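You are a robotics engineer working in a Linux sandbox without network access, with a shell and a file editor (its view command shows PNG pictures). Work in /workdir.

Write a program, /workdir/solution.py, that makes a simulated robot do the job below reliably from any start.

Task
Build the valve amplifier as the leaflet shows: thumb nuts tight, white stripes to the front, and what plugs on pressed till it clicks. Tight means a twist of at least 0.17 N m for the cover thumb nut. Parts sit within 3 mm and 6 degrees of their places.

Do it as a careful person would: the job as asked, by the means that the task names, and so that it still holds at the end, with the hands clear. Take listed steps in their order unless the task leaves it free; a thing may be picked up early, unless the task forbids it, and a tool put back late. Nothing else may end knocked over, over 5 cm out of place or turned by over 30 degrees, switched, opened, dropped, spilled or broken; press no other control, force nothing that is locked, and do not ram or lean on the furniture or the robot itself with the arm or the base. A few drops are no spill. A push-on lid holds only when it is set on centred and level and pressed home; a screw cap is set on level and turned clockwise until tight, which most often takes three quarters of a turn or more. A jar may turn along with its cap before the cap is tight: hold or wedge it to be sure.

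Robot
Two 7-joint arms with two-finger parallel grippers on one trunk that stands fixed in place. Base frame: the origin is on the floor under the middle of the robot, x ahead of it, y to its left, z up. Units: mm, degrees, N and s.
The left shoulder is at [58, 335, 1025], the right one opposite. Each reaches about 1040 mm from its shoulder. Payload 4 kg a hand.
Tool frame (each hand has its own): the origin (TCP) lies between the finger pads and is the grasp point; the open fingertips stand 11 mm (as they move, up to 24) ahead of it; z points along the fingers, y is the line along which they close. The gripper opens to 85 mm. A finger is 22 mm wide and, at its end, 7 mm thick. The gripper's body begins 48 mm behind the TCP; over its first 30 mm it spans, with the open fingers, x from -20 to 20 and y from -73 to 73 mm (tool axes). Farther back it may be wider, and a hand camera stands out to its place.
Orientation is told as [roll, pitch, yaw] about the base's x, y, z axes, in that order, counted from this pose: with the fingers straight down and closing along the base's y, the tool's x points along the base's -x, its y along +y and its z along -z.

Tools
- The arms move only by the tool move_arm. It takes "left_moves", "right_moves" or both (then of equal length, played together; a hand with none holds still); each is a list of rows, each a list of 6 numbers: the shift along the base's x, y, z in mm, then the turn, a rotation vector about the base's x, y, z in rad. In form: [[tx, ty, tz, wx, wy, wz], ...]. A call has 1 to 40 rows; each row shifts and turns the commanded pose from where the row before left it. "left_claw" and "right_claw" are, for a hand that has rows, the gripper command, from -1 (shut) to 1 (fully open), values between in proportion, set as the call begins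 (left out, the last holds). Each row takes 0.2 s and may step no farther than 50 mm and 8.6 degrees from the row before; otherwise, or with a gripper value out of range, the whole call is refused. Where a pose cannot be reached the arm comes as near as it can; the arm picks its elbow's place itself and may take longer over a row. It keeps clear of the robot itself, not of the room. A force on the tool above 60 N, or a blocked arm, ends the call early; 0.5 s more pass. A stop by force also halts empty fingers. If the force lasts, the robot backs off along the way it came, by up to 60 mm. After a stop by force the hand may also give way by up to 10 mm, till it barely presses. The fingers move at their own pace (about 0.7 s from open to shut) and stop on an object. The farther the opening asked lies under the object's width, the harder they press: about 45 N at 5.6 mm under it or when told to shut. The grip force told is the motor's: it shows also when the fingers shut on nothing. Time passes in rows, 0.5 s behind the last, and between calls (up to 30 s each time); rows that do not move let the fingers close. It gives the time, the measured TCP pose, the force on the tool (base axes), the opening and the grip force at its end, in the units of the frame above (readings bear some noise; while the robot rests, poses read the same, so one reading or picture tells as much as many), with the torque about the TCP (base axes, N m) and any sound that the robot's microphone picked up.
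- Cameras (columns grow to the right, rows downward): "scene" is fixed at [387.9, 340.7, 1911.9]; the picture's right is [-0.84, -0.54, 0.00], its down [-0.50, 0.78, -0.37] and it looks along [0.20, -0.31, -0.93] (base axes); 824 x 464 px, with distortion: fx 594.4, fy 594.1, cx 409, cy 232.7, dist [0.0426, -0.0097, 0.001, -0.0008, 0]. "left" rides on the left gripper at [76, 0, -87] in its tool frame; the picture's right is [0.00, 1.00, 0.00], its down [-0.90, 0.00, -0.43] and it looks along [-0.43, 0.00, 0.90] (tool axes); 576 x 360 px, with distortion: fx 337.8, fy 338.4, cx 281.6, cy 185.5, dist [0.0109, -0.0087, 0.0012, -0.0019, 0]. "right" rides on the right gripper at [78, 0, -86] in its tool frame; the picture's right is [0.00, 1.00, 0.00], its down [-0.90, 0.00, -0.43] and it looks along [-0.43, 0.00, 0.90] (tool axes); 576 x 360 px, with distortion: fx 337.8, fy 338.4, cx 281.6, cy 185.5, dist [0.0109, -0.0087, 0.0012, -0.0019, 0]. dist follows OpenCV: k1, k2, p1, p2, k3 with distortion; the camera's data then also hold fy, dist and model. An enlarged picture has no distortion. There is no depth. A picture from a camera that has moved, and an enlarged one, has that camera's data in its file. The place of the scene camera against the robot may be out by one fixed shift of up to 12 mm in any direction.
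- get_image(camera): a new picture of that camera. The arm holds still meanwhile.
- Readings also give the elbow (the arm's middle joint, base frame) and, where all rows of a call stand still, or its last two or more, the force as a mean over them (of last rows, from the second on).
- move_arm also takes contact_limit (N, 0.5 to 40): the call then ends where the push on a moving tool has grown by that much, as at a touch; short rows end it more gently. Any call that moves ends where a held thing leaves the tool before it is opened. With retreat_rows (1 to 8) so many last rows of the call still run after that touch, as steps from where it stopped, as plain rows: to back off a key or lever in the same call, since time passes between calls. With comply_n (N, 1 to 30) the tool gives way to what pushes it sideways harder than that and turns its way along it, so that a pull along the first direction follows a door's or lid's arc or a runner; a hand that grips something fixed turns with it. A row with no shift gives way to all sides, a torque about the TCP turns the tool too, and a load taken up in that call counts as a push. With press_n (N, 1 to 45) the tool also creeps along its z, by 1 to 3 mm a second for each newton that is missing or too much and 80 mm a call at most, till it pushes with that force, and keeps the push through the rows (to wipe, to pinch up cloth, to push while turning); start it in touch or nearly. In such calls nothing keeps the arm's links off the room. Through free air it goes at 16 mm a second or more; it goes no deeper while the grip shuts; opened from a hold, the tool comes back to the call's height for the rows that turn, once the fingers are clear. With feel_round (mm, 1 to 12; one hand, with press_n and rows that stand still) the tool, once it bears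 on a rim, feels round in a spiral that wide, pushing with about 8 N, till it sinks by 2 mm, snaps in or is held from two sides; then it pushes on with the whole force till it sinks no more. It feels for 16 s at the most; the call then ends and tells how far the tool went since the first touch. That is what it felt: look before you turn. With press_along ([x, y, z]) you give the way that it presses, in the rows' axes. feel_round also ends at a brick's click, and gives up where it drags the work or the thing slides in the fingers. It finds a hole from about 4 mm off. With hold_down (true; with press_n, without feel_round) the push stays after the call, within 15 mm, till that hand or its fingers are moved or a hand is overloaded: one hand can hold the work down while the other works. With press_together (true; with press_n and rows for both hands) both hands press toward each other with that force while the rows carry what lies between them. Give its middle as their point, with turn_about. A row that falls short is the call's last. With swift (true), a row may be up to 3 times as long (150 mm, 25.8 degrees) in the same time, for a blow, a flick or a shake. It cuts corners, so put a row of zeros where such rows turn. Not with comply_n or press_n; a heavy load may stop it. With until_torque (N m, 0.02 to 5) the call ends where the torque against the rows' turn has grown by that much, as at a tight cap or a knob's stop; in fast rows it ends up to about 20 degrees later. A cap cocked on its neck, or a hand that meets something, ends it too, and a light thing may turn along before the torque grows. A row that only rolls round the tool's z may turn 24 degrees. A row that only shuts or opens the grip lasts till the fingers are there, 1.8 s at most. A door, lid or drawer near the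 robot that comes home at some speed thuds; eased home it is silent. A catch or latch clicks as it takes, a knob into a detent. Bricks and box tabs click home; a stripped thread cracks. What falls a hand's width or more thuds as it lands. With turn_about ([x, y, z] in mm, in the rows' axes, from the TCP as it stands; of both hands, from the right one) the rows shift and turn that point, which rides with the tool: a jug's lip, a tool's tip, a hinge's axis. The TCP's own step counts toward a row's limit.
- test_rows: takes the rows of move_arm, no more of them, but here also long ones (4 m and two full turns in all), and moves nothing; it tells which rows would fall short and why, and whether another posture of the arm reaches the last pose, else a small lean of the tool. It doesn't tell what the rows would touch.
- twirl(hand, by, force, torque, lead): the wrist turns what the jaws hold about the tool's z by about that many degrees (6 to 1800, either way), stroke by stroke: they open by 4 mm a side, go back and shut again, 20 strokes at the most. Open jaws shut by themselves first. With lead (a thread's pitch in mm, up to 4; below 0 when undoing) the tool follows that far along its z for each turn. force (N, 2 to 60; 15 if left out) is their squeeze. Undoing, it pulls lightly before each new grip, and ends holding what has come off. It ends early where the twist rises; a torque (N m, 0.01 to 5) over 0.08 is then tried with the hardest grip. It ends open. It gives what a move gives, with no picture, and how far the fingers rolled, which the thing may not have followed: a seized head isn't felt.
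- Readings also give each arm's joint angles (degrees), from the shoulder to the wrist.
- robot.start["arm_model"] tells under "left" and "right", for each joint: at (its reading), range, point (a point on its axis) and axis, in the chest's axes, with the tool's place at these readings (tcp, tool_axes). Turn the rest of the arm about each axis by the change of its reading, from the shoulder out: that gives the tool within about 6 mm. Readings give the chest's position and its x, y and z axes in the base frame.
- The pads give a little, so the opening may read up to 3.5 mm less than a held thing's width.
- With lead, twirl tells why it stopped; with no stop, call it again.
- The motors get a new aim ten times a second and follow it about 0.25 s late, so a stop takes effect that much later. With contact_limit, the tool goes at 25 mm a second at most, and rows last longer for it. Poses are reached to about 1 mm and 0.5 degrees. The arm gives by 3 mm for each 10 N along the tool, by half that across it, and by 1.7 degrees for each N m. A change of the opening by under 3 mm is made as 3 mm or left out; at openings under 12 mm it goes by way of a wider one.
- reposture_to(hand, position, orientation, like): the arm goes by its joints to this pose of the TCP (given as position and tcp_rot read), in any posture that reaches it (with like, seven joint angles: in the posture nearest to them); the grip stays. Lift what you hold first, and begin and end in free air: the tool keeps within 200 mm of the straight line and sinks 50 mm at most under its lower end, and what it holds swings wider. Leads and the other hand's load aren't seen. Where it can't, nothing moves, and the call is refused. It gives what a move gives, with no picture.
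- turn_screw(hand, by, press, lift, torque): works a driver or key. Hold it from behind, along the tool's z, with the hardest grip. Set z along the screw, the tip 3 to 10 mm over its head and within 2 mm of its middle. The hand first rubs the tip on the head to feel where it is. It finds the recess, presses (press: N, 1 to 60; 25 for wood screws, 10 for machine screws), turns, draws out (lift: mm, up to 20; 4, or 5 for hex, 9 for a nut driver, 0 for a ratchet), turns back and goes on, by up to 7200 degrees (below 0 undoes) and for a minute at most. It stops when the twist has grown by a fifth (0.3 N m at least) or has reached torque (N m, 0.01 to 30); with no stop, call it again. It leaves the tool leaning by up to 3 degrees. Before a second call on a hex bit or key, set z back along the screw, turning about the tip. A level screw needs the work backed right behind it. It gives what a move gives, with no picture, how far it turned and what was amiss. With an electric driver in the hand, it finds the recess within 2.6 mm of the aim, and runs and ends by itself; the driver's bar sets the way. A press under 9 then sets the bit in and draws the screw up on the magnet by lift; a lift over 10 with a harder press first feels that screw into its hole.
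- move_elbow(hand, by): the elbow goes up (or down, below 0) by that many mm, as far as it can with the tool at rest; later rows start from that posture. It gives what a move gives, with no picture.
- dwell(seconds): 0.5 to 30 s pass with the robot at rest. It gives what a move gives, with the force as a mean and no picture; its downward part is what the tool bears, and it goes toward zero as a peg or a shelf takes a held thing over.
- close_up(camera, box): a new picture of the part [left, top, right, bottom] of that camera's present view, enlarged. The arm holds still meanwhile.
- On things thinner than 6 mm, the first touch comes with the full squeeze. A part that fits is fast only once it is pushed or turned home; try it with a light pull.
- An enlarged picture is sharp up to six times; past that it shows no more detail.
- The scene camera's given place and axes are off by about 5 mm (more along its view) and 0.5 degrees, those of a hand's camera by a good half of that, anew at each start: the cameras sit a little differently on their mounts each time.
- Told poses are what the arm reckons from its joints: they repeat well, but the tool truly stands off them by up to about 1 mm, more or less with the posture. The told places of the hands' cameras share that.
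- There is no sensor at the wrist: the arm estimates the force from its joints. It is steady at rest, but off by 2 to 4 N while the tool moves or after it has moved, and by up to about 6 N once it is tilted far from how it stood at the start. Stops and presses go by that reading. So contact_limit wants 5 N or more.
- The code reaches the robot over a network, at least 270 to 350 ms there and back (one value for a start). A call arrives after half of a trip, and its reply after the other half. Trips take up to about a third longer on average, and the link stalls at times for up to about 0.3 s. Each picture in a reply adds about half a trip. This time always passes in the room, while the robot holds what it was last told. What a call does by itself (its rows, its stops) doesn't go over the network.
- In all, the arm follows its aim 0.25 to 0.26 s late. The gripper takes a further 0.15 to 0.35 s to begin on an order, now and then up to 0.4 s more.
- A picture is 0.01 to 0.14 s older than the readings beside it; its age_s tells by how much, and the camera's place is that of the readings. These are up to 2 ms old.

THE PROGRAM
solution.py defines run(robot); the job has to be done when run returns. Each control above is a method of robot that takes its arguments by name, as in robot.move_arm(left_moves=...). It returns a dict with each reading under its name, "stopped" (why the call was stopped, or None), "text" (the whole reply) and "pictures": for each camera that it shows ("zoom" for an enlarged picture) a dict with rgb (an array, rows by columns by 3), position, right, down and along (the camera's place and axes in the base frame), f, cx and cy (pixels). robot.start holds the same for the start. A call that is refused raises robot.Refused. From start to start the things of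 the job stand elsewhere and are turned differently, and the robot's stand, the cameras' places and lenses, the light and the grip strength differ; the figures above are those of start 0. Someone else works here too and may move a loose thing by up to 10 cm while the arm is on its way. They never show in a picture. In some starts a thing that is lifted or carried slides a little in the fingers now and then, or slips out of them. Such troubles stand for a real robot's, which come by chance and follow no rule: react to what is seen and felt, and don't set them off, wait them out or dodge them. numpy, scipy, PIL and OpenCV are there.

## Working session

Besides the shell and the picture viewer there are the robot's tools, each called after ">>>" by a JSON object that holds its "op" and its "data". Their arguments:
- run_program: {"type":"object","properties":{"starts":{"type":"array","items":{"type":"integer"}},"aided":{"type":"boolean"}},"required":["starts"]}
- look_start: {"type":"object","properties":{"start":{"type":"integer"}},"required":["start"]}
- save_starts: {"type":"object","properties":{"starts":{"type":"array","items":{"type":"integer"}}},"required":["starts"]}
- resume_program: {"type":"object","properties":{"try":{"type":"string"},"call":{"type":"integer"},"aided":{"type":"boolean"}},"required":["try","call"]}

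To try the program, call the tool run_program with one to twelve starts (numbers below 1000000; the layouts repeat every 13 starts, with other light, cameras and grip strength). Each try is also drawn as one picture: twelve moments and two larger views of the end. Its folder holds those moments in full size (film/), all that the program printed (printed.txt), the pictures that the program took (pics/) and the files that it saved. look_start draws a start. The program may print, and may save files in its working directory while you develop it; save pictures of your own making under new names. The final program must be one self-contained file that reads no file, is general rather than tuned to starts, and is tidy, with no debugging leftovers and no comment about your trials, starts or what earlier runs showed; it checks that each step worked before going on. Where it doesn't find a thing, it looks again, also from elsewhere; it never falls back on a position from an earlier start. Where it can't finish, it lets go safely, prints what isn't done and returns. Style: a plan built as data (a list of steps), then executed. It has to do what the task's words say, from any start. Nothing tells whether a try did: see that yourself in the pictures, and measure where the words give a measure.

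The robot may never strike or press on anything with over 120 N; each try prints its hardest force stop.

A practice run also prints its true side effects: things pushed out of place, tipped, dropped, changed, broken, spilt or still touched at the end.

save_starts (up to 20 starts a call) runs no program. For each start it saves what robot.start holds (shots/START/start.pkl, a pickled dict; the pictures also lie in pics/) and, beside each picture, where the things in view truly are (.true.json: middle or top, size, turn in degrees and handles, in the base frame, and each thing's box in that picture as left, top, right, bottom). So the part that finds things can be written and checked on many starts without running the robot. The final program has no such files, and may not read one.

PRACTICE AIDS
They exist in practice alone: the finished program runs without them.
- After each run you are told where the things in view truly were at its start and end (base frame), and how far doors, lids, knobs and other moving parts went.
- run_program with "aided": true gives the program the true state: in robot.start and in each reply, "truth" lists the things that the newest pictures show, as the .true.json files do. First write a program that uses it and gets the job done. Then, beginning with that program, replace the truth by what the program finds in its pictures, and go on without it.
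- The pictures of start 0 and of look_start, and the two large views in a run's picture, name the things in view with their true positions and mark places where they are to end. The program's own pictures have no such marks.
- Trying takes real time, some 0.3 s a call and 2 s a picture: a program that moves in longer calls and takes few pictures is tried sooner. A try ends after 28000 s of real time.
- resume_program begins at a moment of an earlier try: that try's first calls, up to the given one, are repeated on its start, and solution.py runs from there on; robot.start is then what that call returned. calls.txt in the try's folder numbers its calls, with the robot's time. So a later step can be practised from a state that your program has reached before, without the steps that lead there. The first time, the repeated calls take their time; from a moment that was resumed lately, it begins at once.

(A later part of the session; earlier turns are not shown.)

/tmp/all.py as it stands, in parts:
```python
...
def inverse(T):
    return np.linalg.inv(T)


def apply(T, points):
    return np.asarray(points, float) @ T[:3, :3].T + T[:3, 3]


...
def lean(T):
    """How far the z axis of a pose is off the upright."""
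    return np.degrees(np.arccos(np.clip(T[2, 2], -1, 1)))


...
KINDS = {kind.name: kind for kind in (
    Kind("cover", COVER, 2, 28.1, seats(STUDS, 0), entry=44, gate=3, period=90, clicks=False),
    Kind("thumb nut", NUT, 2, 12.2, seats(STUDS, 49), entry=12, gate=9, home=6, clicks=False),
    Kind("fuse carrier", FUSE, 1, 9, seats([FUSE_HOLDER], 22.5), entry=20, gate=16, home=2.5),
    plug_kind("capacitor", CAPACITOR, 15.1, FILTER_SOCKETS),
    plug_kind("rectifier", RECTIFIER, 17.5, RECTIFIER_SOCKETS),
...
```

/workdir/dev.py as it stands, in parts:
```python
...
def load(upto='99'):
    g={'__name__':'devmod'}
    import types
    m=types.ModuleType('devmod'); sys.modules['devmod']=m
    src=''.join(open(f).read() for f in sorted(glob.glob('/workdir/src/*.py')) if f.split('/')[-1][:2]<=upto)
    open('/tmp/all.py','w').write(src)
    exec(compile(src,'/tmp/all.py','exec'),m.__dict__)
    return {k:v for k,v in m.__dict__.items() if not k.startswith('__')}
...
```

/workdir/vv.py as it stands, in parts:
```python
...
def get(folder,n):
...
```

View /workdir/view/vv.png

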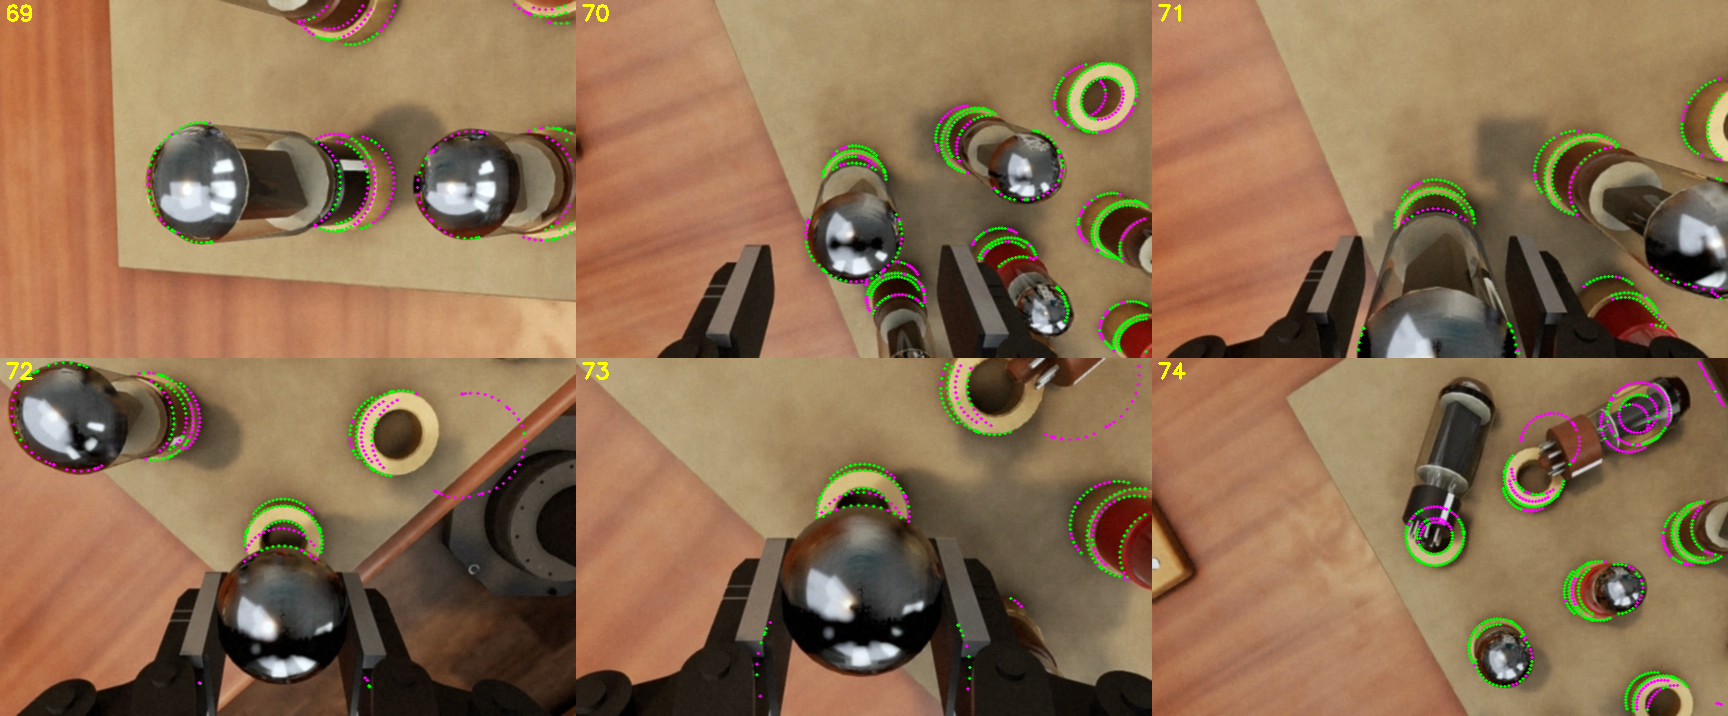

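```bash
cd /workdir && cat vv.py | head -30; cat > t56.py <<'EOF'
import sys,glob,pickle,numpy as np
import dev; globals().update(dev.load())
NAMES={'transformer cover':'cover','rectifier valve':'rectifier','filter capacitor':'capacitor','cover thumb nut':'thumb nut','pointer knob':'knob'}
for folder in sys.argv[1:]:
    fs=sorted(glob.glob(folder+'/v/*.pkl'),key=lambda f:int(f.split('/')[-1][:-4]))
    last=None
    for f in fs:
        d=pickle.load(open(f,'rb'))
        if not d['load'] or not d['truth']: continue
        (n,T,m,r),g,w=d['load']
        if abs(d['width']-w)>8: continue
        Tb=d['tool']@inverse(g); sh=KINDS[n].shape; mid=apply(Tb,sh.middle)
        c=[t for t in d['truth'] if NAMES.get(t['name'],t['name'])==n]
        if not c: print(folder[-3:],f.split('/')[-1],n,'not in truth'); continue
        t=min(c,key=lambda t:np.linalg.norm(mid-t['centre']))
        off=np.array(t['centre'])-mid
        if np.linalg.norm(off)>2.7: print(folder[-3:],f.split('/')[-1],d['call'],n,'off base',off,'tool',off@d['tool'][:3,:3],'tilt',round(180-lean(d['tool'])),'size',t.get('size'), 'w',d['width'])
print(t)
EOF
OMP_NUM_THREADS=1 python3 t56.py runs/021_start14*
```

```text
import dev,pickle,sys,cv2,numpy as np
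G=dev.load(); globals().update(G)
def get(folder,n):
    d=pickle.load(open(f'{folder}/v/{n}.pkl','rb'))
    v=View.__new__(View); v.rgb=cv2.imdecode(d['jpg'],cv2.IMREAD_COLOR).astype('f4'); v.told=d['told']; v.pose=d['pose']; v.f=d['f']; v.centre=d['centre']
    v.size=np.array(v.rgb.shape[1::-1]); v.softer={}; v.width=d['width']; v.tool=d['tool']
    v.hands=[Body(gripper(round(np.clip(v.width+2,0,85))),d['tool'])]
    S=thaw(folder,d) if d['chassis'] is not None else None
    held=None
    if d['load']:
        (n_,T,m,read),grasp,w=d['load']; held=Thing(KINDS[n_].shape.plain,d['tool']@inverse(grasp),KINDS[n_],m,read)
    return v,S,held,d
if __name__=='__main__':
    folder=sys.argv[1]; ims=[]
    plain='-p' in sys.argv
    for n in [a for a in sys.argv[2:] if a!='-p']:
        v,S,held,d=get(folder,int(n))
        bodies=[b for b in [S.chassis,*S.things]+([held] if held else []) if v.holds(b)] if S else []
        im=dev.overlay(G,v,[] if plain else bodies,S.bodies()+([held] if held else []) if S else [],S=1 if len(sys.argv)>6 else 1.4,spacing=2)
        cv2.putText(im,n,(5,20),0,0.7,(255,255,0),2); ims.append(im)
    dev.save('vv',ims,2 if len(ims)<5 else 3)
143 110.pkl 432 driver valve off base [ 2.2 -2.3  0.2] tool [3.2 0.  0.3] tilt 9 size [31.0, 31.0, 69.0] w 25.9
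143 111.pkl 434 driver valve off base [ 1.7 -2.9  0.1] tool [3.3 0.7 0.4] tilt 9 size [31.0, 31.0, 69.0] w 25.9
143 123.pkl 477 knob off base [  2.1  58.5 -26.8] tool [-29.7  50.5  26.7] tilt 0 size [26.0, 26.0, 19.0] w 25.5
143 124.pkl 479 knob off base [ -1.5  59.4 -16.2] tool [-26.5  53.2  16.2] tilt 0 size [26.0, 26.0, 19.0] w 25.5
143 125.pkl 481 knob off base [  0.3  59.4 -16.1] tool [-21.   54.8  18.4] tilt 5 size [26.0, 26.0, 19.0] w 25.5
143 126.pkl 486 knob off base [ -2.6  58.9 -19.9] tool [-17.9  55.5  21.9] tilt 5 size [26.0, 26.0, 19.0] w 25.5
143 127.pkl 488 knob off base [ -0.9  59.6 -15. ] tool [-20.7  55.3  17.1] tilt 5 size [26.0, 26.0, 19.0] w 25.5
143 131.pkl 508 knob off base [ -2.4  58.9 -27.2] tool [-11.7  57.8  27.1] tilt 0 size [26.0, 26.0, 19.0] w 25.9
143 132.pkl 510 knob off base [ -0.5  59.7 -15.1] tool [-13.3  58.2  14.9] tilt 0 size [26.0, 26.0, 19.0] w 25.9
143 139.pkl 535 knob off base [  0.6 117.6 -38.3] tool [-92.8  60.7  54.6] tilt 10 size [26.0, 26.0, 19.0] w 25.5
143 140.pkl 537 knob off base [  1.7 117.1 -16.2] tool [-82.8  75.6  37.6] tilt 14 size [26.0, 26.0, 19.0] w 25.5
143 141.pkl 539 knob off base [  0.8 115.6 -15.9] tool [-81.1  75.   37.5] tilt 14 size [26.0, 26.0, 19.0] w 25.5
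143 142.pkl 544 knob off base [  0.7 115.9 -19.9] tool [-80.4  75.5  40.9] tilt 14 size [26.0, 26.0, 19.0] w 25.5
143 143.pkl 546 knob off base [  0.5 114.6 -15.6] tool [-80.3  74.6  37.1] tilt 14 size [26.0, 26.0, 19.0] w 25.5
143 147.pkl 565 knob off base [  0.4 115.1 -33.3] tool [-79.8  82.9  33.4] tilt 0 size [26.0, 26.0, 19.0] w 25.5
143 148.pkl 567 knob off base [  1.4 116.5 -15.7] tool [-79.1  85.6  15.2] tilt 0 size [26.0, 26.0, 19.0] w 25.5
143 152.pkl 584 knob off base [  1.3 117.  -27.5] tool [-81.8  84.   26.3] tilt 1 size [26.0, 26.0, 19.0] w 25.5
143 153.pkl 586 knob off base [  2.4 117.3 -15.6] tool [-79.3  86.5  14.9] tilt 1 size [26.0, 26.0, 19.0] w 25.5
143 154.pkl 588 knob off base [  1.4 115.7 -16.2] tool [-77.5  86.   15.5] tilt 1 size [26.0, 26.0, 19.0] w 25.5
143 155.pkl 593 knob off base [  0.7 117.3 -20.2] tool [-78.2  87.7  19.5] tilt 1 size [26.0, 26.0, 19.0] w 25.5
143 156.pkl 595 knob off base [  1.9 116.4 -15.6] tool [-77.6  86.9  15. ] tilt 1 size [26.0, 26.0, 19.0] w 25.5
143 160.pkl 611 knob off base [  1.4 116.4 -27.6] tool [-75.3  83.5  40.6] tilt 10 size [26.0, 26.0, 19.0] w 25.9
143 161.pkl 613 knob off base [  1.1 116.4 -15.4] tool [-77.9  83.1  28.7] tilt 10 size [26.0, 26.0, 19.0] w 25.9
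143 162.pkl 618 knob off base [  0.5 115.4 -20.2] tool [-76.4  81.9  34.1] tilt 10 size [26.0, 26.0, 19.0] w 25.9
143 163.pkl 620 knob off base [  0.8 116.8 -16.2] tool [-78.4  83.   29.7] tilt 10 size [26.0, 26.0, 19.0] w 25.9
144 72.pkl 380 rectifier off base [ -8.1   8.  -26.1] tool [-15.8   0.1  23.7] tilt 10 size [36.0, 36.0, 103.0] w 34.7
144 73.pkl 386 rectifier off base [ -6.1   6.3 -22.7] tool [-14.6  -0.1  19.5] tilt 16 size [36.0, 36.0, 103.0] w 34.7
144 116.pkl 499 power valve off base [-0.1 -0.1 -2.7] tool [-0.6  0.1  2.6] tilt 9 size [31.0, 31.0, 89.0] w 28.0
144 178.pkl 632 power valve off base [-3.4 -3.1 12.1] tool [ 8.9  0.2 -9.3] tilt 33 size [31.0, 31.0, 89.0] w 30.4
145 110.pkl 477 power valve off base [ 0.7  0.2 -3.3] tool [-1.1 -0.   3.2] tilt 30 size [31.0, 31.0, 89.0] w 28.1
145 133.pkl 563 knob off base [  0.2  58.2 -29.8] tool [ 15.1 -56.1  29.9] tilt 0 size [26.0, 26.0, 19.0] w 25.7
145 134.pkl 565 knob off base [  0.9  58.7 -16.9] tool [ 15.4 -56.6  17. ] tilt 0 size [26.0, 26.0, 19.0] w 25.7
145 140.pkl 587 knob off base [ -0.1 114.7 -28.7] tool [-83.9  57.5  60.3] tilt 19 size [26.0, 26.0, 19.0] w 26.0
145 141.pkl 589 knob off base [  0.7 116.  -16.6] tool [-90.1  56.7  49. ] tilt 19 size [26.0, 26.0, 19.0] w 26.0
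145 142.pkl 594 knob off base [  0.3 116.6 -20.7] tool [-88.8  57.2  53.5] tilt 20 size [26.0, 26.0, 19.0] w 26.0
145 143.pkl 596 knob off base [  0.8 116.4 -17.6] tool [-90.5  55.9  50.3] tilt 20 size [26.0, 26.0, 19.0] w 26.0
145 152.pkl 625 knob off base [  0.1 118.9 -29. ] tool [ 83.8 -84.2  29.1] tilt 0 size [26.0, 26.0, 19.0] w 25.7
145 153.pkl 627 knob off base [  1.3 115.9 -16.7] tool [ 82.  -81.9  17.2] tilt 0 size [26.0, 26.0, 19.0] w 25.7
145 154.pkl 632 knob off base [  0.6 116.4 -21.5] tool [ 80.5 -84.2  21. ] tilt 0 size [26.0, 26.0, 19.0] w 25.7
145 155.pkl 634 knob off base [  0.  116.1 -17.3] tool [ 80.5 -83.5  18.1] tilt 1 size [26.0, 26.0, 19.0] w 25.7
146 118.pkl 477 power valve off base [ 1.1 -3.1 -0.3] tool [ 2.9 -0.3  1.4] tilt 20 size [31.0, 31.0, 89.0] w 28.1
146 119.pkl 479 power valve off base [ 0.8 -2.8  0.5] tool [ 2.9 -0.1  0.5] tilt 21 size [31.0, 31.0, 89.0] w 28.1
146 124.pkl 499 power valve off base [ 1.5 -2.6 -0.3] tool [ 2.7 -0.   1.3] tilt 20 size [31.0, 31.0, 89.0] w 28.9
146 125.pkl 501 power valve off base [ 1.8 -2.4  0. ] tool [ 2.8 -0.3  1. ] tilt 20 size [31.0, 31.0, 89.0] w 28.9
146 138.pkl 546 driver valve off base [ 1.5 -3.3  0.1] tool [3.5 0.4 0.5] tilt 10 size [31.0, 31.0, 69.0] w 27.0
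146 139.pkl 548 driver valve off base [ 2.3 -2.7 -0.9] tool [ 3.3 -0.6  1.5] tilt 10 size [31.0, 31.0, 69.0] w 27.0
146 154.pkl 605 knob off base [  0.5  58.4 -28. ] tool [-36.4  40.8  34.6] tilt 10 size [26.0, 26.0, 19.0] w 25.5
146 155.pkl 607 knob off base [  0.1  58.4 -16.5] tool [-37.4  41.7  23.1] tilt 10 size [26.0, 26.0, 19.0] w 25.5
146 160.pkl 627 knob off base [ -1.  116.4 -33. ] tool [-103.7  -58.1  -22.4] tilt 30 size [26.0, 26.0, 19.0] w 25.5
146 161.pkl 629 knob off base [ -0.1 116.6 -16.8] tool [-95.3 -59.1 -36.2] tilt 30 size [26.0, 26.0, 19.0] w 25.5
147 78.pkl 412 power valve off base [ 2.7 -3.5 -1.1] tool [ 4.1 -0.6  1.9] tilt 10 size [31.0, 31.0, 89.0] w 28.5
147 79.pkl 414 power valve off base [ 2.8 -3.2 11.6] tool [  5.9  -0.9 -10.8] tilt 9 size [31.0, 31.0, 89.0] w 28.5
147 83.pkl 435 power valve off base [ 2.5 -2.6 -1.8] tool [ 3.1 -0.9  2.4] tilt 10 size [31.0, 31.0, 89.0] w 28.5
147 84.pkl 437 power valve off base [ 2.9 -3.  10.7] tool [ 5.8 -1.  -9.9] tilt 10 size [31.0, 31.0, 89.0] w 28.5
147 104.pkl 491 power valve off base [ 2.3 -1.   6.3] tool [ 3.6 -0.2 -5.8] tilt 10 size [31.0, 31.0, 89.0] w 28.5
147 112.pkl 515 power valve off base [ 3.  -1.4 -1.8] tool [ 2.9 -0.2  2.3] tilt 10 size [31.0, 31.0, 89.0] w 27.9
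147 113.pkl 517 power valve off base [ 3.5 -1.3 -1.8] tool [ 3.3 -0.6  2.4] tilt 10 size [31.0, 31.0, 89.0] w 27.9
147 114.pkl 522 power valve off base [ 2.7 -1.6 -2.2] tool [2.8 0.  2.7] tilt 10 size [31.0, 31.0, 89.0] w 27.9
147 115.pkl 524 power valve off base [ 3.  -1.5 -1.8] tool [ 3.  -0.2  2.3] tilt 10 size [31.0, 31.0, 89.0] w 27.9
147 172.pkl 681 power valve off base [-1.4  6.1  1.5] tool [ 3.9  0.2 -5. ] tilt 38 size [31.0, 31.0, 89.0] w 30.9
147 173.pkl 683 power valve off base [-1.2  6.5  0.8] tool [ 3.3  0.6 -5.8] tilt 54 size [31.0, 31.0, 89.0] w 30.9
147 174.pkl 688 power valve off base [-1.   7.   0.7] tool [ 3.5  0.9 -6.1] tilt 54 size [31.0, 31.0, 89.0] w 30.9
147 175.pkl 690 power valve off base [-0.9  7.1  1.4] tool [ 3.   0.9 -6.5] tilt 54 size [31.0, 31.0, 89.0] w 30.9
147 176.pkl 692 power valve off base [-1.4  6.9  1.3] tool [ 3.   0.4 -6.5] tilt 54 size [31.0, 31.0, 89.0] w 30.9
147 209.pkl 816 knob off base [ 43.3 297.   37.7] tool [-271.5 -120.4   57.3] tilt 20 size [26.0, 26.0, 19.0] w 26.1
147 212.pkl 829 knob off base [  0.5  58.6 -28.5] tool [-14.8 -56.5  28.9] tilt 0 size [26.0, 26.0, 19.0] w 25.5
147 213.pkl 831 knob off base [ -0.5  59.  -18. ] tool [-15.9 -56.8  17.9] tilt 0 size [26.0, 26.0, 19.0] w 25.5
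147 214.pkl 833 knob off base [  0.1  57.6 -16.7] tool [-15.  -55.7  16.6] tilt 0 size [26.0, 26.0, 19.0] w 25.5
147 215.pkl 838 knob off base [  0.   57.6 -21.4] tool [-15.5 -55.5  21.3] tilt 0 size [26.0, 26.0, 19.0] w 25.5
147 216.pkl 840 knob off base [  0.2  58.  -17. ] tool [-14.9 -56.1  16.9] tilt 0 size [26.0, 26.0, 19.0] w 25.5
147 220.pkl 861 knob off base [ 42.5 297.1  37.6] tool [-292.3  -41.9   65.7] tilt 20 size [26.0, 26.0, 19.0] w 25.5
147 223.pkl 874 knob off base [ -0.1 116.1 -28.6] tool [-81.7  82.7  28. ] tilt 0 size [26.0, 26.0, 19.0] w 25.5
147 224.pkl 876 knob off base [ -0.1 117.1 -18.3] tool [-82.9  82.7  17.7] tilt 0 size [26.0, 26.0, 19.0] w 25.5
148 23.pkl 60 thumb nut off base [ 1.7  1.  -1.9] tool [0.7 0.4 2.6] tilt 30 size [24.0, 24.0, 14.0] w 24.1
148 46.pkl 283 capacitor off base [ 0.   1.5 -2.4] tool [-1.8 -1.   1.9] tilt 20 size [31.0, 31.0, 71.0] w 29.9
148 52.pkl 312 rectifier off base [ 0.4  0.9 -2.7] tool [-0.8 -0.9  2.6] tilt 10 size [36.0, 36.0, 103.0] w 34.9
148 53.pkl 314 rectifier off base [ 0.   1.3 -2.7] tool [-1.3 -0.9  2.5] tilt 9 size [36.0, 36.0, 103.0] w 34.9
148 61.pkl 341 power valve off base [ 0.2  0.8 -3.7] tool [-1.  -0.7  3.6] tilt 9 size [31.0, 31.0, 89.0] w 28.1
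148 62.pkl 343 power valve off base [ 0.3  1.4 -3.6] tool [-1.3 -1.2  3.5] tilt 9 size [31.0, 31.0, 89.0] w 28.1
148 63.pkl 345 power valve off base [ 0.4  1.6 -3.2] tool [-1.3 -1.4  3. ] tilt 9 size [31.0, 31.0, 89.0] w 28.1
148 73.pkl 371 power valve off base [ 0.6  1.  -2.4] tool [-1.2 -0.8  2.3] tilt 9 size [31.0, 31.0, 89.0] w 28.1
148 74.pkl 373 power valve off base [ 0.8  1.2 -2.5] tool [-1.4 -1.1  2.3] tilt 9 size [31.0, 31.0, 89.0] w 28.1
148 91.pkl 429 power valve off base [ 1.4  0.9 -2.1] tool [0.3 1.2 2.4] tilt 21 size [31.0, 31.0, 89.0] w 28.1
148 104.pkl 479 driver valve off base [ 0.6 -0.2 -2.7] tool [-1.   0.4  2.5] tilt 30 size [31.0, 31.0, 69.0] w 26.6
148 117.pkl 524 knob off base [  0.9  59.2 -44.5] tool [ 6.2 57.4 46.4] tilt 10 size [26.0, 26.0, 19.0] w 25.6
148 118.pkl 526 knob off base [  4.5  58.6 -18.6] tool [ 7.2 57.8 20.3] tilt 10 size [26.0, 26.0, 19.0] w 25.6
148 119.pkl 528 knob off base [  5.6  60.  -18.4] tool [ 6.  59.5 19.8] tilt 10 size [26.0, 26.0, 19.0] w 25.6
148 120.pkl 533 knob off base [  6.3  59.6 -22.2] tool [ 5.1 59.2 23.6] tilt 10 size [26.0, 26.0, 19.0] w 25.6
148 121.pkl 535 knob off base [  6.1  60.8 -18.2] tool [ 6.2 60.3 19.7] tilt 10 size [26.0, 26.0, 19.0] w 25.6
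148 122.pkl 537 knob off base [  6.2  58.9 -18.8] tool [ 5.1 58.6 20.1] tilt 10 size [26.0, 26.0, 19.0] w 25.6
148 126.pkl 559 knob off base [  3.8  60.3 -30.3] tool [-3.6 60.3 30.4] tilt 0 size [26.0, 26.0, 19.0] w 25.6
148 127.pkl 561 knob off base [  4.2  59.3 -18. ] tool [-3.1 59.4 17.7] tilt 0 size [26.0, 26.0, 19.0] w 25.6
148 128.pkl 563 knob off base [  32.2  268.6 -391.9] tool [-112.3 -270.   375.8] tilt 21 size [26.0, 26.0, 19.0] w 25.6
148 129.pkl 564 knob off base [  32.2  268.5 -391.7] tool [-111.9 -270.   375.7] tilt 21 size [26.0, 26.0, 19.0] w 25.6
148 132.pkl 571 knob off base [-68.9 295.5  37.6] tool [ -75.3 -293.9  -38.2] tilt 0 size [26.0, 26.0, 19.0] w 25.6
148 135.pkl 585 knob off base [ -0.7  57.6 -29.9] tool [-28.5  50.1  30. ] tilt 0 size [26.0, 26.0, 19.0] w 25.6
148 136.pkl 587 knob off base [  0.9  57.2 -17.7] tool [-29.4  49.1  17.8] tilt 0 size [26.0, 26.0, 19.0] w 25.6
148 140.pkl 606 knob off base [  3.7  57.  -30.4] tool [-31.8  47.6  30.3] tilt 0 size [26.0, 26.0, 19.0] w 25.6
148 141.pkl 608 knob off base [  3.2  57.6 -18.7] tool [-32.5  47.6  18.9] tilt 0 size [26.0, 26.0, 19.0] w 25.6
148 142.pkl 613 knob off base [  3.6  57.4 -22.4] tool [-32.8  47.4  22.3] tilt 1 size [26.0, 26.0, 19.0] w 25.6
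148 143.pkl 615 knob off base [  3.4  57.6 -18.7] tool [-32.6  47.6  18.6] tilt 1 size [26.0, 26.0, 19.0] w 25.6
148 149.pkl 642 knob off base [  3.   56.7 -29.9] tool [  2.6 -56.6  30.1] tilt 0 size [26.0, 26.0, 19.0] w 25.6
148 150.pkl 644 knob off base [ -1.7  56.8 -18.6] tool [  0.8 -56.8  18.7] tilt 9 size [26.0, 26.0, 19.0] w 25.6
148 151.pkl 648 knob off base [ 40.1 295.2  36.8] tool [  26.7 -296.   -42.4] tilt 9 size [26.0, 26.0, 19.0] w 25.6
148 154.pkl 661 knob off base [ -2.5  57.3 -29.5] tool [-30.4 -48.7  29.5] tilt 0 size [26.0, 26.0, 19.0] w 25.6
148 155.pkl 663 knob off base [ -0.8  57.7 -19.5] tool [-27.8 -49.5  22.2] tilt 6 size [26.0, 26.0, 19.0] w 25.6
148 156.pkl 665 knob off base [ -2.2  57.9 -18.5] tool [-29.3 -48.8  21.4] tilt 5 size [26.0, 26.0, 19.0] w 25.6
148 157.pkl 670 knob off base [ -0.8  57.4 -22.1] tool [-27.2 -49.4  24.6] tilt 5 size [26.0, 26.0, 19.0] w 25.6
148 158.pkl 672 knob off base [ -2.3  57.9 -19. ] tool [-29.6 -48.6  21.9] tilt 5 size [26.0, 26.0, 19.0] w 25.6
148 163.pkl 695 knob off base [ -2.1 117.2 -30. ] tool [-57.5 102.   30.3] tilt 0 size [26.0, 26.0, 19.0] w 25.6
148 164.pkl 697 knob off base [ -0.9 115.9 -17.6] tool [-58.1 100.3  17.2] tilt 0 size [26.0, 26.0, 19.0] w 25.6
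149 39.pkl 270 fuse carrier off base [-0.6 -3.2 -0.5] tool [ 3.  -0.3 -1.2] tilt 30 size [18.0, 18.0, 34.0] w 17.3
149 107.pkl 448 capacitor off base [ 0.6 -1.9 -2.3] tool [-1.  -0.1  2.8] tilt 60 size [31.0, 31.0, 71.0] w 29.9
149 170.pkl 626 power valve off base [-2.5 -0.6  3.6] tool [ 1.9 -0.8 -3.9] tilt 60 size [31.0, 31.0, 89.0] w 28.8
149 171.pkl 628 power valve off base [-1.5 -0.4  3.4] tool [ 2.4 -0.4 -2.9] tilt 63 size [31.0, 31.0, 89.0] w 28.8
149 172.pkl 630 power valve off base [-2.  -0.7  2.6] tool [ 1.4 -0.4 -3.1] tilt 63 size [31.0, 31.0, 89.0] w 28.8
149 197.pkl 719 knob off base [ 2.1 -1.7  2.6] tool [ 2.7  0.4 -2.5] tilt 0 size [26.0, 26.0, 19.0] w 25.9
149 198.pkl 721 knob off base [ 2.1 -1.2  1.4] tool [ 2.4  0.  -1.4] tilt 1 size [26.0, 26.0, 19.0] w 25.9
149 205.pkl 751 knob off base [  0.6  58.7 -26.8] tool [45.2 41.8 19.3] tilt 10 size [26.0, 26.0, 19.0] w 25.6
149 206.pkl 753 knob off base [ -0.4  58.5 -17.3] tool [46.8 37.9  9.4] tilt 10 size [26.0, 26.0, 19.0] w 25.6
149 207.pkl 758 knob off base [  0.9  59.6 -20.7] tool [46.9 40.2 12.9] tilt 9 size [26.0, 26.0, 19.0] w 25.6
149 208.pkl 760 knob off base [ -0.2  58.8 -17.4] tool [44.2 41.  11. ] tilt 9 size [26.0, 26.0, 19.0] w 25.6
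149 213.pkl 784 knob off base [ -1.8 117.5 -29.4] tool [-84.5 -81.6  29.5] tilt 0 size [26.0, 26.0, 19.0] w 25.6
149 214.pkl 786 knob off base [  0.3 115.6 -16.5] tool [-82.3 -81.2  16.5] tilt 0 size [26.0, 26.0, 19.0] w 25.6
{'name': 'pointer knob', 'centre': [628.0, 38.0, 824.0], 'size': [26.0, 26.0, 19.0], 'yaw': -91.0, 'tilt': 0, 'foot_top_z': [814.0, 833.0]}
```

```bash
cd /workdir && cat > tr.py <<'EOF'
import sys,pickle,numpy as np
np.set_printoptions(precision=1,suppress=True,linewidth=200)
folder,name=sys.argv[1:3]
for n in sys.argv[3:]:
    d=pickle.load(open(f'runs/{folder}/v/{n}.pkl','rb'))
    print(n,'call',d['call'],'tool',d['tool'][:3,3],d['tool'][:3,2].round(2),[(t['centre'],t['yaw'],t['tilt']) for t in d['truth'] if name in t['name']])
EOF
python3 tr.py 021_start144 rect 71 72 73 74; python3 tr.py 021_start144 power 71 72 73 74; grep -n "left the tool" runs/021*/log.txt | cut -c1-200; awk -F'[][ ]' '$2>=16 && $2<=364' runs/021_start144/log.txt | grep -E "plan|PRINT|thud|searched" | cut -c1-200
```

```text
71 call 371 tool [732.3 336.  826.4] [ 0.2 -0.1 -1. ] [([735.0, 335.0, 815.0], -65.0, 0)]
72 call 380 tool [574.1 338.  854.1] [ 0.1 -0.1 -1. ] [([568.0, 344.0, 818.0], -94.0, 27)]
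73 call 386 tool [733.1 338.6 857.8] [ 0.2 -0.2 -1. ] [([730.0, 342.0, 821.0], -93.0, 22)]
74 call 401 tool [655.4 360.7 995.9] [ 0.4 -0.1 -0.9] [([766.0, 307.0, 786.0], -144.0, 101)]
71 call 371 tool [732.3 336.  826.4] [ 0.2 -0.1 -1. ] [([575.0, 265.0, 808.0], -120.0, 0), ([655.0, 335.0, 808.0], -80.0, 0), ([655.0, 195.0, 808.0], -50.0, 0), ([735.0, 265.0, 808.0], -105.0, 0)]
72 call 380 tool [574.1 338.  854.1] [ 0.1 -0.1 -1. ] [([280.0, 91.0, 85.0], -48.0, 155), ([655.0, 335.0, 808.0], -80.0, 0), ([655.0, 195.0, 808.0], -50.0, 0), ([734.0, 217.0, 790.0], 171.0, 92)]
73 call 386 tool [733.1 338.6 857.8] [ 0.2 -0.2 -1. ] [([257.0, 27.0, 41.0], -119.0, 151), ([655.0, 335.0, 808.0], -80.0, 0), ([655.0, 195.0, 808.0], -50.0, 0), ([734.0, 217.0, 790.0], 171.0, 92)]
74 call 401 tool [655.4 360.7 995.9] [ 0.4 -0.1 -0.9] [([257.0, 27.0, 41.0], -119.0, 151), ([655.0, 335.0, 808.0], -80.0, 0), ([655.0, 195.0, 808.0], -50.0, 0), ([734.0, 217.0, 790.0], 171.0, 92)]
runs/021_start144/log.txt:20:[25 v12 68s]   call move_arm {} stopped in row 4 (right hand): the held thing left the tool; the commanded pose is now the measured one [] [0.6, 3.0, -2.0] 18.4 []
runs/021_start144/log.txt:23:[25 v12 68s] PRINT   the right hand did not get through: stopped in row 4 (right hand): the held thing left the tool; the commanded pose is now the measured one
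runs/021_start148/log.txt:187:[144 v26 351s]   call move_arm {'swift': True, 'until_torque': 0.55} stopped in row 6 (left hand): the held thing left the tool; the commanded pose is now the measured on
[16 v10 19s] PRINT done: find the chassis and the parts
[16 v10 19s] plan cover [ 746.3 -277.2  785.7] 0 right 6.7 margin 9.0 w 56 tilts 30 30 to [762.4  98.3 811.6] 0 True
[25 v12 68s] PRINT   the right hand did not get through: stopped in row 4 (right hand): the held thing left the tool; the commanded pose is now the measured one
[30 v13 76s] searched [('cover', array([ 743., -234.,  786.]), 0)]
[30 v13 76s] plan cover [ 743.1 -233.8  786.2] 0 right 6.7 margin 9.0 w 56 tilts 30 30 to [762.4  98.3 811.6] 0 True
[32 v14 79s] searched [('cover', array([ 743., -234.,  786.]), 0)]
[49 v19 106s] PRINT done: put on cover 1
[49 v19 106s] plan cover [ 785.1 -387.4  785.9] 1 right 6.4 margin 9.0 w 56 tilts 10 10 to [ 763.2 -138.6  812.6] 0 True
[65 v24 134s] PRINT done: put on cover 2
[65 v24 134s] plan thumb nut [ 690.8 -236.   768.6] 0 right 8.0 margin 9.0 w 25 tilts 30 30 to [762.2  97.5 860.6] 0 True
[83 v30 164s] PRINT done: put on thumb nut 1
[175 v31 367s] PRINT done: tighten thumb nut 1
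[175 v31 367s] plan thumb nut [ 690.9 -303.6  768.6] 0 right 5.6 margin 9.0 w 25 tilts 20 20 to [ 761.7 -137.7  860.3] 0 True
[194 v37 397s] PRINT done: put on thumb nut 2
[273 v38 590s] PRINT done: tighten thumb nut 2
[273 v38 590s] plan fuse carrier [ 814.2 -493.   759.5] 90 right 30.7 margin 5.0 w 18 tilts 15 0 to [ 698.  -261.   770.6] 90 False
[286 v41 617s] plan fuse carrier [ 698.  -258.   770.6] 90 right 15.7 margin 9.0 w 18 tilts 52 38 to [762.8 -20.5 834.5] 0 True
[306 v46 648s] PRINT done: put on fuse carrier 1
[306 v46 648s] plan capacitor [735.3 195.1 800.4] 0 left 3.3 margin 9.0 w 30 tilts 20 20 to [761.9  31.7 824.1] 0 True
[310 v49 654s] plan capacitor [736.3 194.3 800.6] 1 left 3.3 margin 9.0 w 30 tilts 19 20 to [761.9  31.7 824.1] 0 True
[333 v55 696s] PRINT done: put on capacitor 1
[333 v55 696s] plan capacitor [575.1 335.4 800.3] 0 left 3.3 margin 9.0 w 31 tilts 30 30 to [761.8 -71.3 823.1] 0 True
[340 v61 706s] plan capacitor [575.2 335.1 800.5] 0 left 5.5 margin 9.0 w 31 tilts 30 30 to [761.8 -71.3 823.1] 0 True
[364 v68 754s] PRINT done: put on capacitor 2
[364 v68 754s] plan rectifier [735.4 335.1 816.1] 0 left 1.3 margin 9.0 w 36 tilts 10 10 to [687.6 -19.6 822.9] 0 True
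```

```bash
cd /workdir && sed -n 5,30p runs/021_start144/log.txt | cut -c1-220; sed -n 180,195p runs/021_start148/log.txt | cut -c1-220; ls runs/021_start144 runs/021_start144/film; sed -n 372,377p runs/021_start144/calls.txt | cut -c1-900
```

```text
[15 v9 19s] fingers left 1.0 [ 0.2  1.2 -6.7] [1.  1.1 1.1]
[16 v10 19s] fingers right 1.0 [-0.4 -1.3 -3.7] [0.9 0.9 1. ]
[16 v10 19s] chassis merits [-273, 2401]
[16 v10 19s] survey [700.5 -19.7 811.6] -89.94744144468916 []
[16 v10 19s] PRINT done: find the chassis and the parts
[16 v10 19s] == done; next: put on cover 1 cpu 34 real 124
[16 v10 19s] plan cover [ 746.3 -277.2  785.7] 0 right 6.7 margin 9.0 w 56 tilts 30 30 to [762.4  98.3 811.6] 0 True
[17 v10 55s]     mv l 9 {} at [ 400.7  499.4 1079.6] err [ 0.7 -0.6 -0.4] 0.4 F [-0.2 -0.5  1.5] Mz 0.33 w 40.3 q [-14   3  18  98  -6  70  33] 
[18 v10 58s]     mv r 10 {'_claw': 0.69} at [ 738.2 -281.9  844.6] err [-1.  -0.3 -0.1] 0.4 F [ 0.1  2.2 -1.4] Mz 0.18 w 72.0 q [-22  52 -36  82  24  28  18] 
[19 v11 58s] review True cover 0 [ 746.3 -277.2  785.7] [-0.7 -1.3  0.4] 0.84 110 4.9 4.9
[20 v11 59s]     mv r 1 {} at [ 738.1 -282.   844.8] err [-0.4  1.  -0.2] 0.3 F [ 1.1  2.4 -1.3] Mz 0.05 w 72.0 q [-23  53 -36  82  24  27  18] 
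[21 v11 62s]     mv r 6 {'limit': 9} at [ 737.8 -281.7  792.9] err [-0.7  1.3 -0.6] 0.3 F [0.8 1.1 0.4] Mz 0.13 w 72.0 q [-22  57 -34  84  26  22  18] 
[22 v12 62s] at grasp 0.93 114 4.9 [-0.3  0.   0.3  0.2 -0.1 -0.1] hand off [ 0.4 -0.5  0.4]
[23 v12 65s]     mv r 1 {'_claw': -1.0} at [ 738.3 -282.3  793.7] err [-0.1 -0.1  0.1] 0.2 F [0.5 0.6 2.1] Mz 0.07 w 56.0 q [-22  57 -34  83  26  22  18] 
[24 v12 66s]     mv r 2 {} at [ 737.3 -282.9  814.9] err [-1.1 -0.7 -0.7] 0.2 F [-0.7  2.5 -3. ] Mz -0.13 w 56.0 q [-22  55 -35  83  25  24  18] 
[25 v12 68s]   call move_arm {} stopped in row 4 (right hand): the held thing left the tool; the commanded pose is now the measured one [] [0.6, 3.0, -2.0] 18.4 []
[25 v12 68s]     mv r 10 {} at [ 742.2 -180.3  920.1] err [ -12.4 -278.6    0.7] 23.4 F [ 0.6  3.  -2. ] Mz -0.07 w 18.4 q [ -6  44 -28  77  23  34  -3] 
[25 v12 68s] 
[25 v12 68s] PRINT   the right hand did not get through: stopped in row 4 (right hand): the held thing left the tool; the commanded pose is now the measured one
[27 v12 72s]     mv r 1 {'_claw': 0.6} at [ 742.5 -180.7  920.1] err [0.1 0.  0.1] 0.0 F [ 0.6  1.7 -1.4] Mz 0.03 w 67.5 q [ -6  44 -28  77  23  34  -3] 
[28 v12 74s]     mv r 3 {} at [ 741.7 -180.7  981.1] err [-0.7  0.   1.1] 0.0 F [ 0.2  1.9 -3. ] Mz -0.12 w 67.5 q [ -7  41 -30  72  21  43  -1] 
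[29 v12 76s]     mv r 3 {'_claw': 0.41} at [ 671.6 -202.4 1043.2] err [-0.   0.7  0.3] 0.2 F [ 2.1  2.5 -0.9] Mz -0.01 w 59.5 q [ -9  33 -34  72  19  58   7] 
[30 v13 76s] review False thumb nut 0 [ 690.9 -235.   768.3] [-0.1 -1.   0.2] 1.0 62 4.8 4.7
[30 v13 76s] review False thumb nut 0 [ 691.  -303.2  768.4] [-0.1 -0.3  0.2] 0.95 54 4.8 4.7
[30 v13 76s] searched [('cover', array([ 743., -234.,  786.]), 0)]
[30 v13 76s] plan cover [ 743.1 -233.8  786.2] 0 right 6.7 margin 9.0 w 56 tilts 30 30 to [762.4  98.3 811.6] 0 True
[139 v26 339s]   call move_arm {'swift': True, 'until_torque': 0.55} stopped in row 3 (left hand): the torque grew by the amount asked; the commanded pose is now the measured one [] [2.4, 2.6, -1.1] 24.1 []
[139 v26 339s]     mv l 6 {'swift': True, 'orque': 0.55} at [756.1  96.7 889.7] err [-4.3 -5.1 -0.4] 85.1 F [ 2.4  2.6 -1.1] Mz -0.23 w 24.1 q [ 35  50  19  67   5  39 -41] 
[140 v26 341s]     mv l 3 {} at [756.5  97.  889.7] err [ 0.1  1.2 -0.4] 1.6 F [ 2.8  3.9 -1.7] Mz 0.51 w 24.5 q [ 33  50  17  68   6  38 -37] 
[141 v26 342s]     mv l 1 {'_claw': -0.06} at [756.6  95.4 890.9] err [ 0.2 -0.4  0.8] 0.4 F [ 2.3  1.5 -0.4] Mz -0.17 w 40.0 q [ 33  49  16  68   6  37 -35] 
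[141 v26 342s] stroke 45 0.51 0.68
[142 v26 344s]     mv l 3 {'swift': True} at [758.8  92.3 891.1] err [ 0.3  0.2 -0. ] 0.7 F [ 2.1  0.8 -0.8] Mz -0.06 w 40.0 q [ 39  69  41  28  -9  81 -76] 
[143 v26 346s]     mv l 1 {'_claw': -1.0} at [757.5  93.1 891.7] err [-1.   1.   0.6] 1.2 F [-1.4  1.5  0.1] Mz 0.24 w 24.5 q [ 39  69  41  28  -9  81 -76] 
[144 v26 351s]   call move_arm {'swift': True, 'until_torque': 0.55} stopped in row 6 (left hand): the held thing left the tool; the commanded pose is now the measured one [] [1.7, 2.2, -2.9] 0.0 []
[144 v26 351s]     mv l 6 {'swift': True, 'orque': 0.55} at [760.6  94.2 901.2] err [ 0.2 -7.6 11.1] 1.4 F [ 1.7  2.2 -2.9] Mz -0.05 w 0.0 q [ -9  67 -57  47  27  63  52] 
[145 v26 353s]     mv l 3 {} at [761.1  97.2 900.5] err [ 0.2 -4.7 10.4] 0.7 F [ 2.3 -3.7  7.9] Mz -0.18 w 0.0 q [ -8  69 -58  40  27  69  59] 
[146 v26 355s]     mv l 1 {'_claw': -0.06} at [761.   97.6 900.5] err [ 0.1 -4.3 10.4] 0.7 F [ 2.5  1.3 -3.3] Mz -0.15 w 40.0 q [ -8  69 -58  40  27  69  59] 
[146 v26 355s] stroke 130 -0.18 -0.03
[147 v26 359s]     mv l 6 {'swift': True} at [759.4  93.5 889.8] err [ 0.9  1.4 -1.3] 0.3 F [ 3.  -0.6 -1.4] Mz 0.1 w 40.0 q [ 41  70  49  30 -17  79 -73] 
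[148 v26 360s]     mv l 1 {'_claw': -1.0} at [757.6  94.7 890.8] err [-0.9  2.6 -0.3] 0.5 F [-2.   1.8  0. ] Mz 0.21 w 24.5 q [ 40  70  49  30 -17  80 -73] 
[149 v26 362s]   call move_arm {'swift': True, 'until_torque': 0.55} stopped in row 1 (left hand): the torque grew by the amount asked; the commanded pose is now the measured one [] [4.9, 0.9, 0.0] 24.5 []
[149 v26 362s]     mv l 6 {'swift': True, 'orque': 0.55} at [758.4  96.3 890.7] err [-2.  -5.5  0.6] 122.3 F [4.9 0.9 0. ] Mz 0.14 w 24.5 q [ 42  68  49  36 -16  75 -69] 
runs/021_start144:
calls.txt
cp16.pkl
cp175.pkl
cp194.pkl
cp273.pkl
cp306.pkl
cp333.pkl
cp364.pkl
cp486.pkl
cp49.pkl
cp511.pkl
cp65.pkl
cp744.pkl
cp83.pkl
film
film.png
log.txt
pics
printed.txt
scene.pkl
solution.py
v

runs/021_start144/film:
00_0s.png
01_84s.png
02_140s.png
03_226s.png
04_350s.png
05_548s.png
06_902s.png
07_1121s.png
08_1379s.png
09_1704s.png
10_2108s.png
11_2600s.png
372 776.1 s move_arm
373 777.3 s move_arm
374 780.4 s move_arm
375 781.4 s move_arm
376 783.8 s dwell
377 784.8 s move_arm
```

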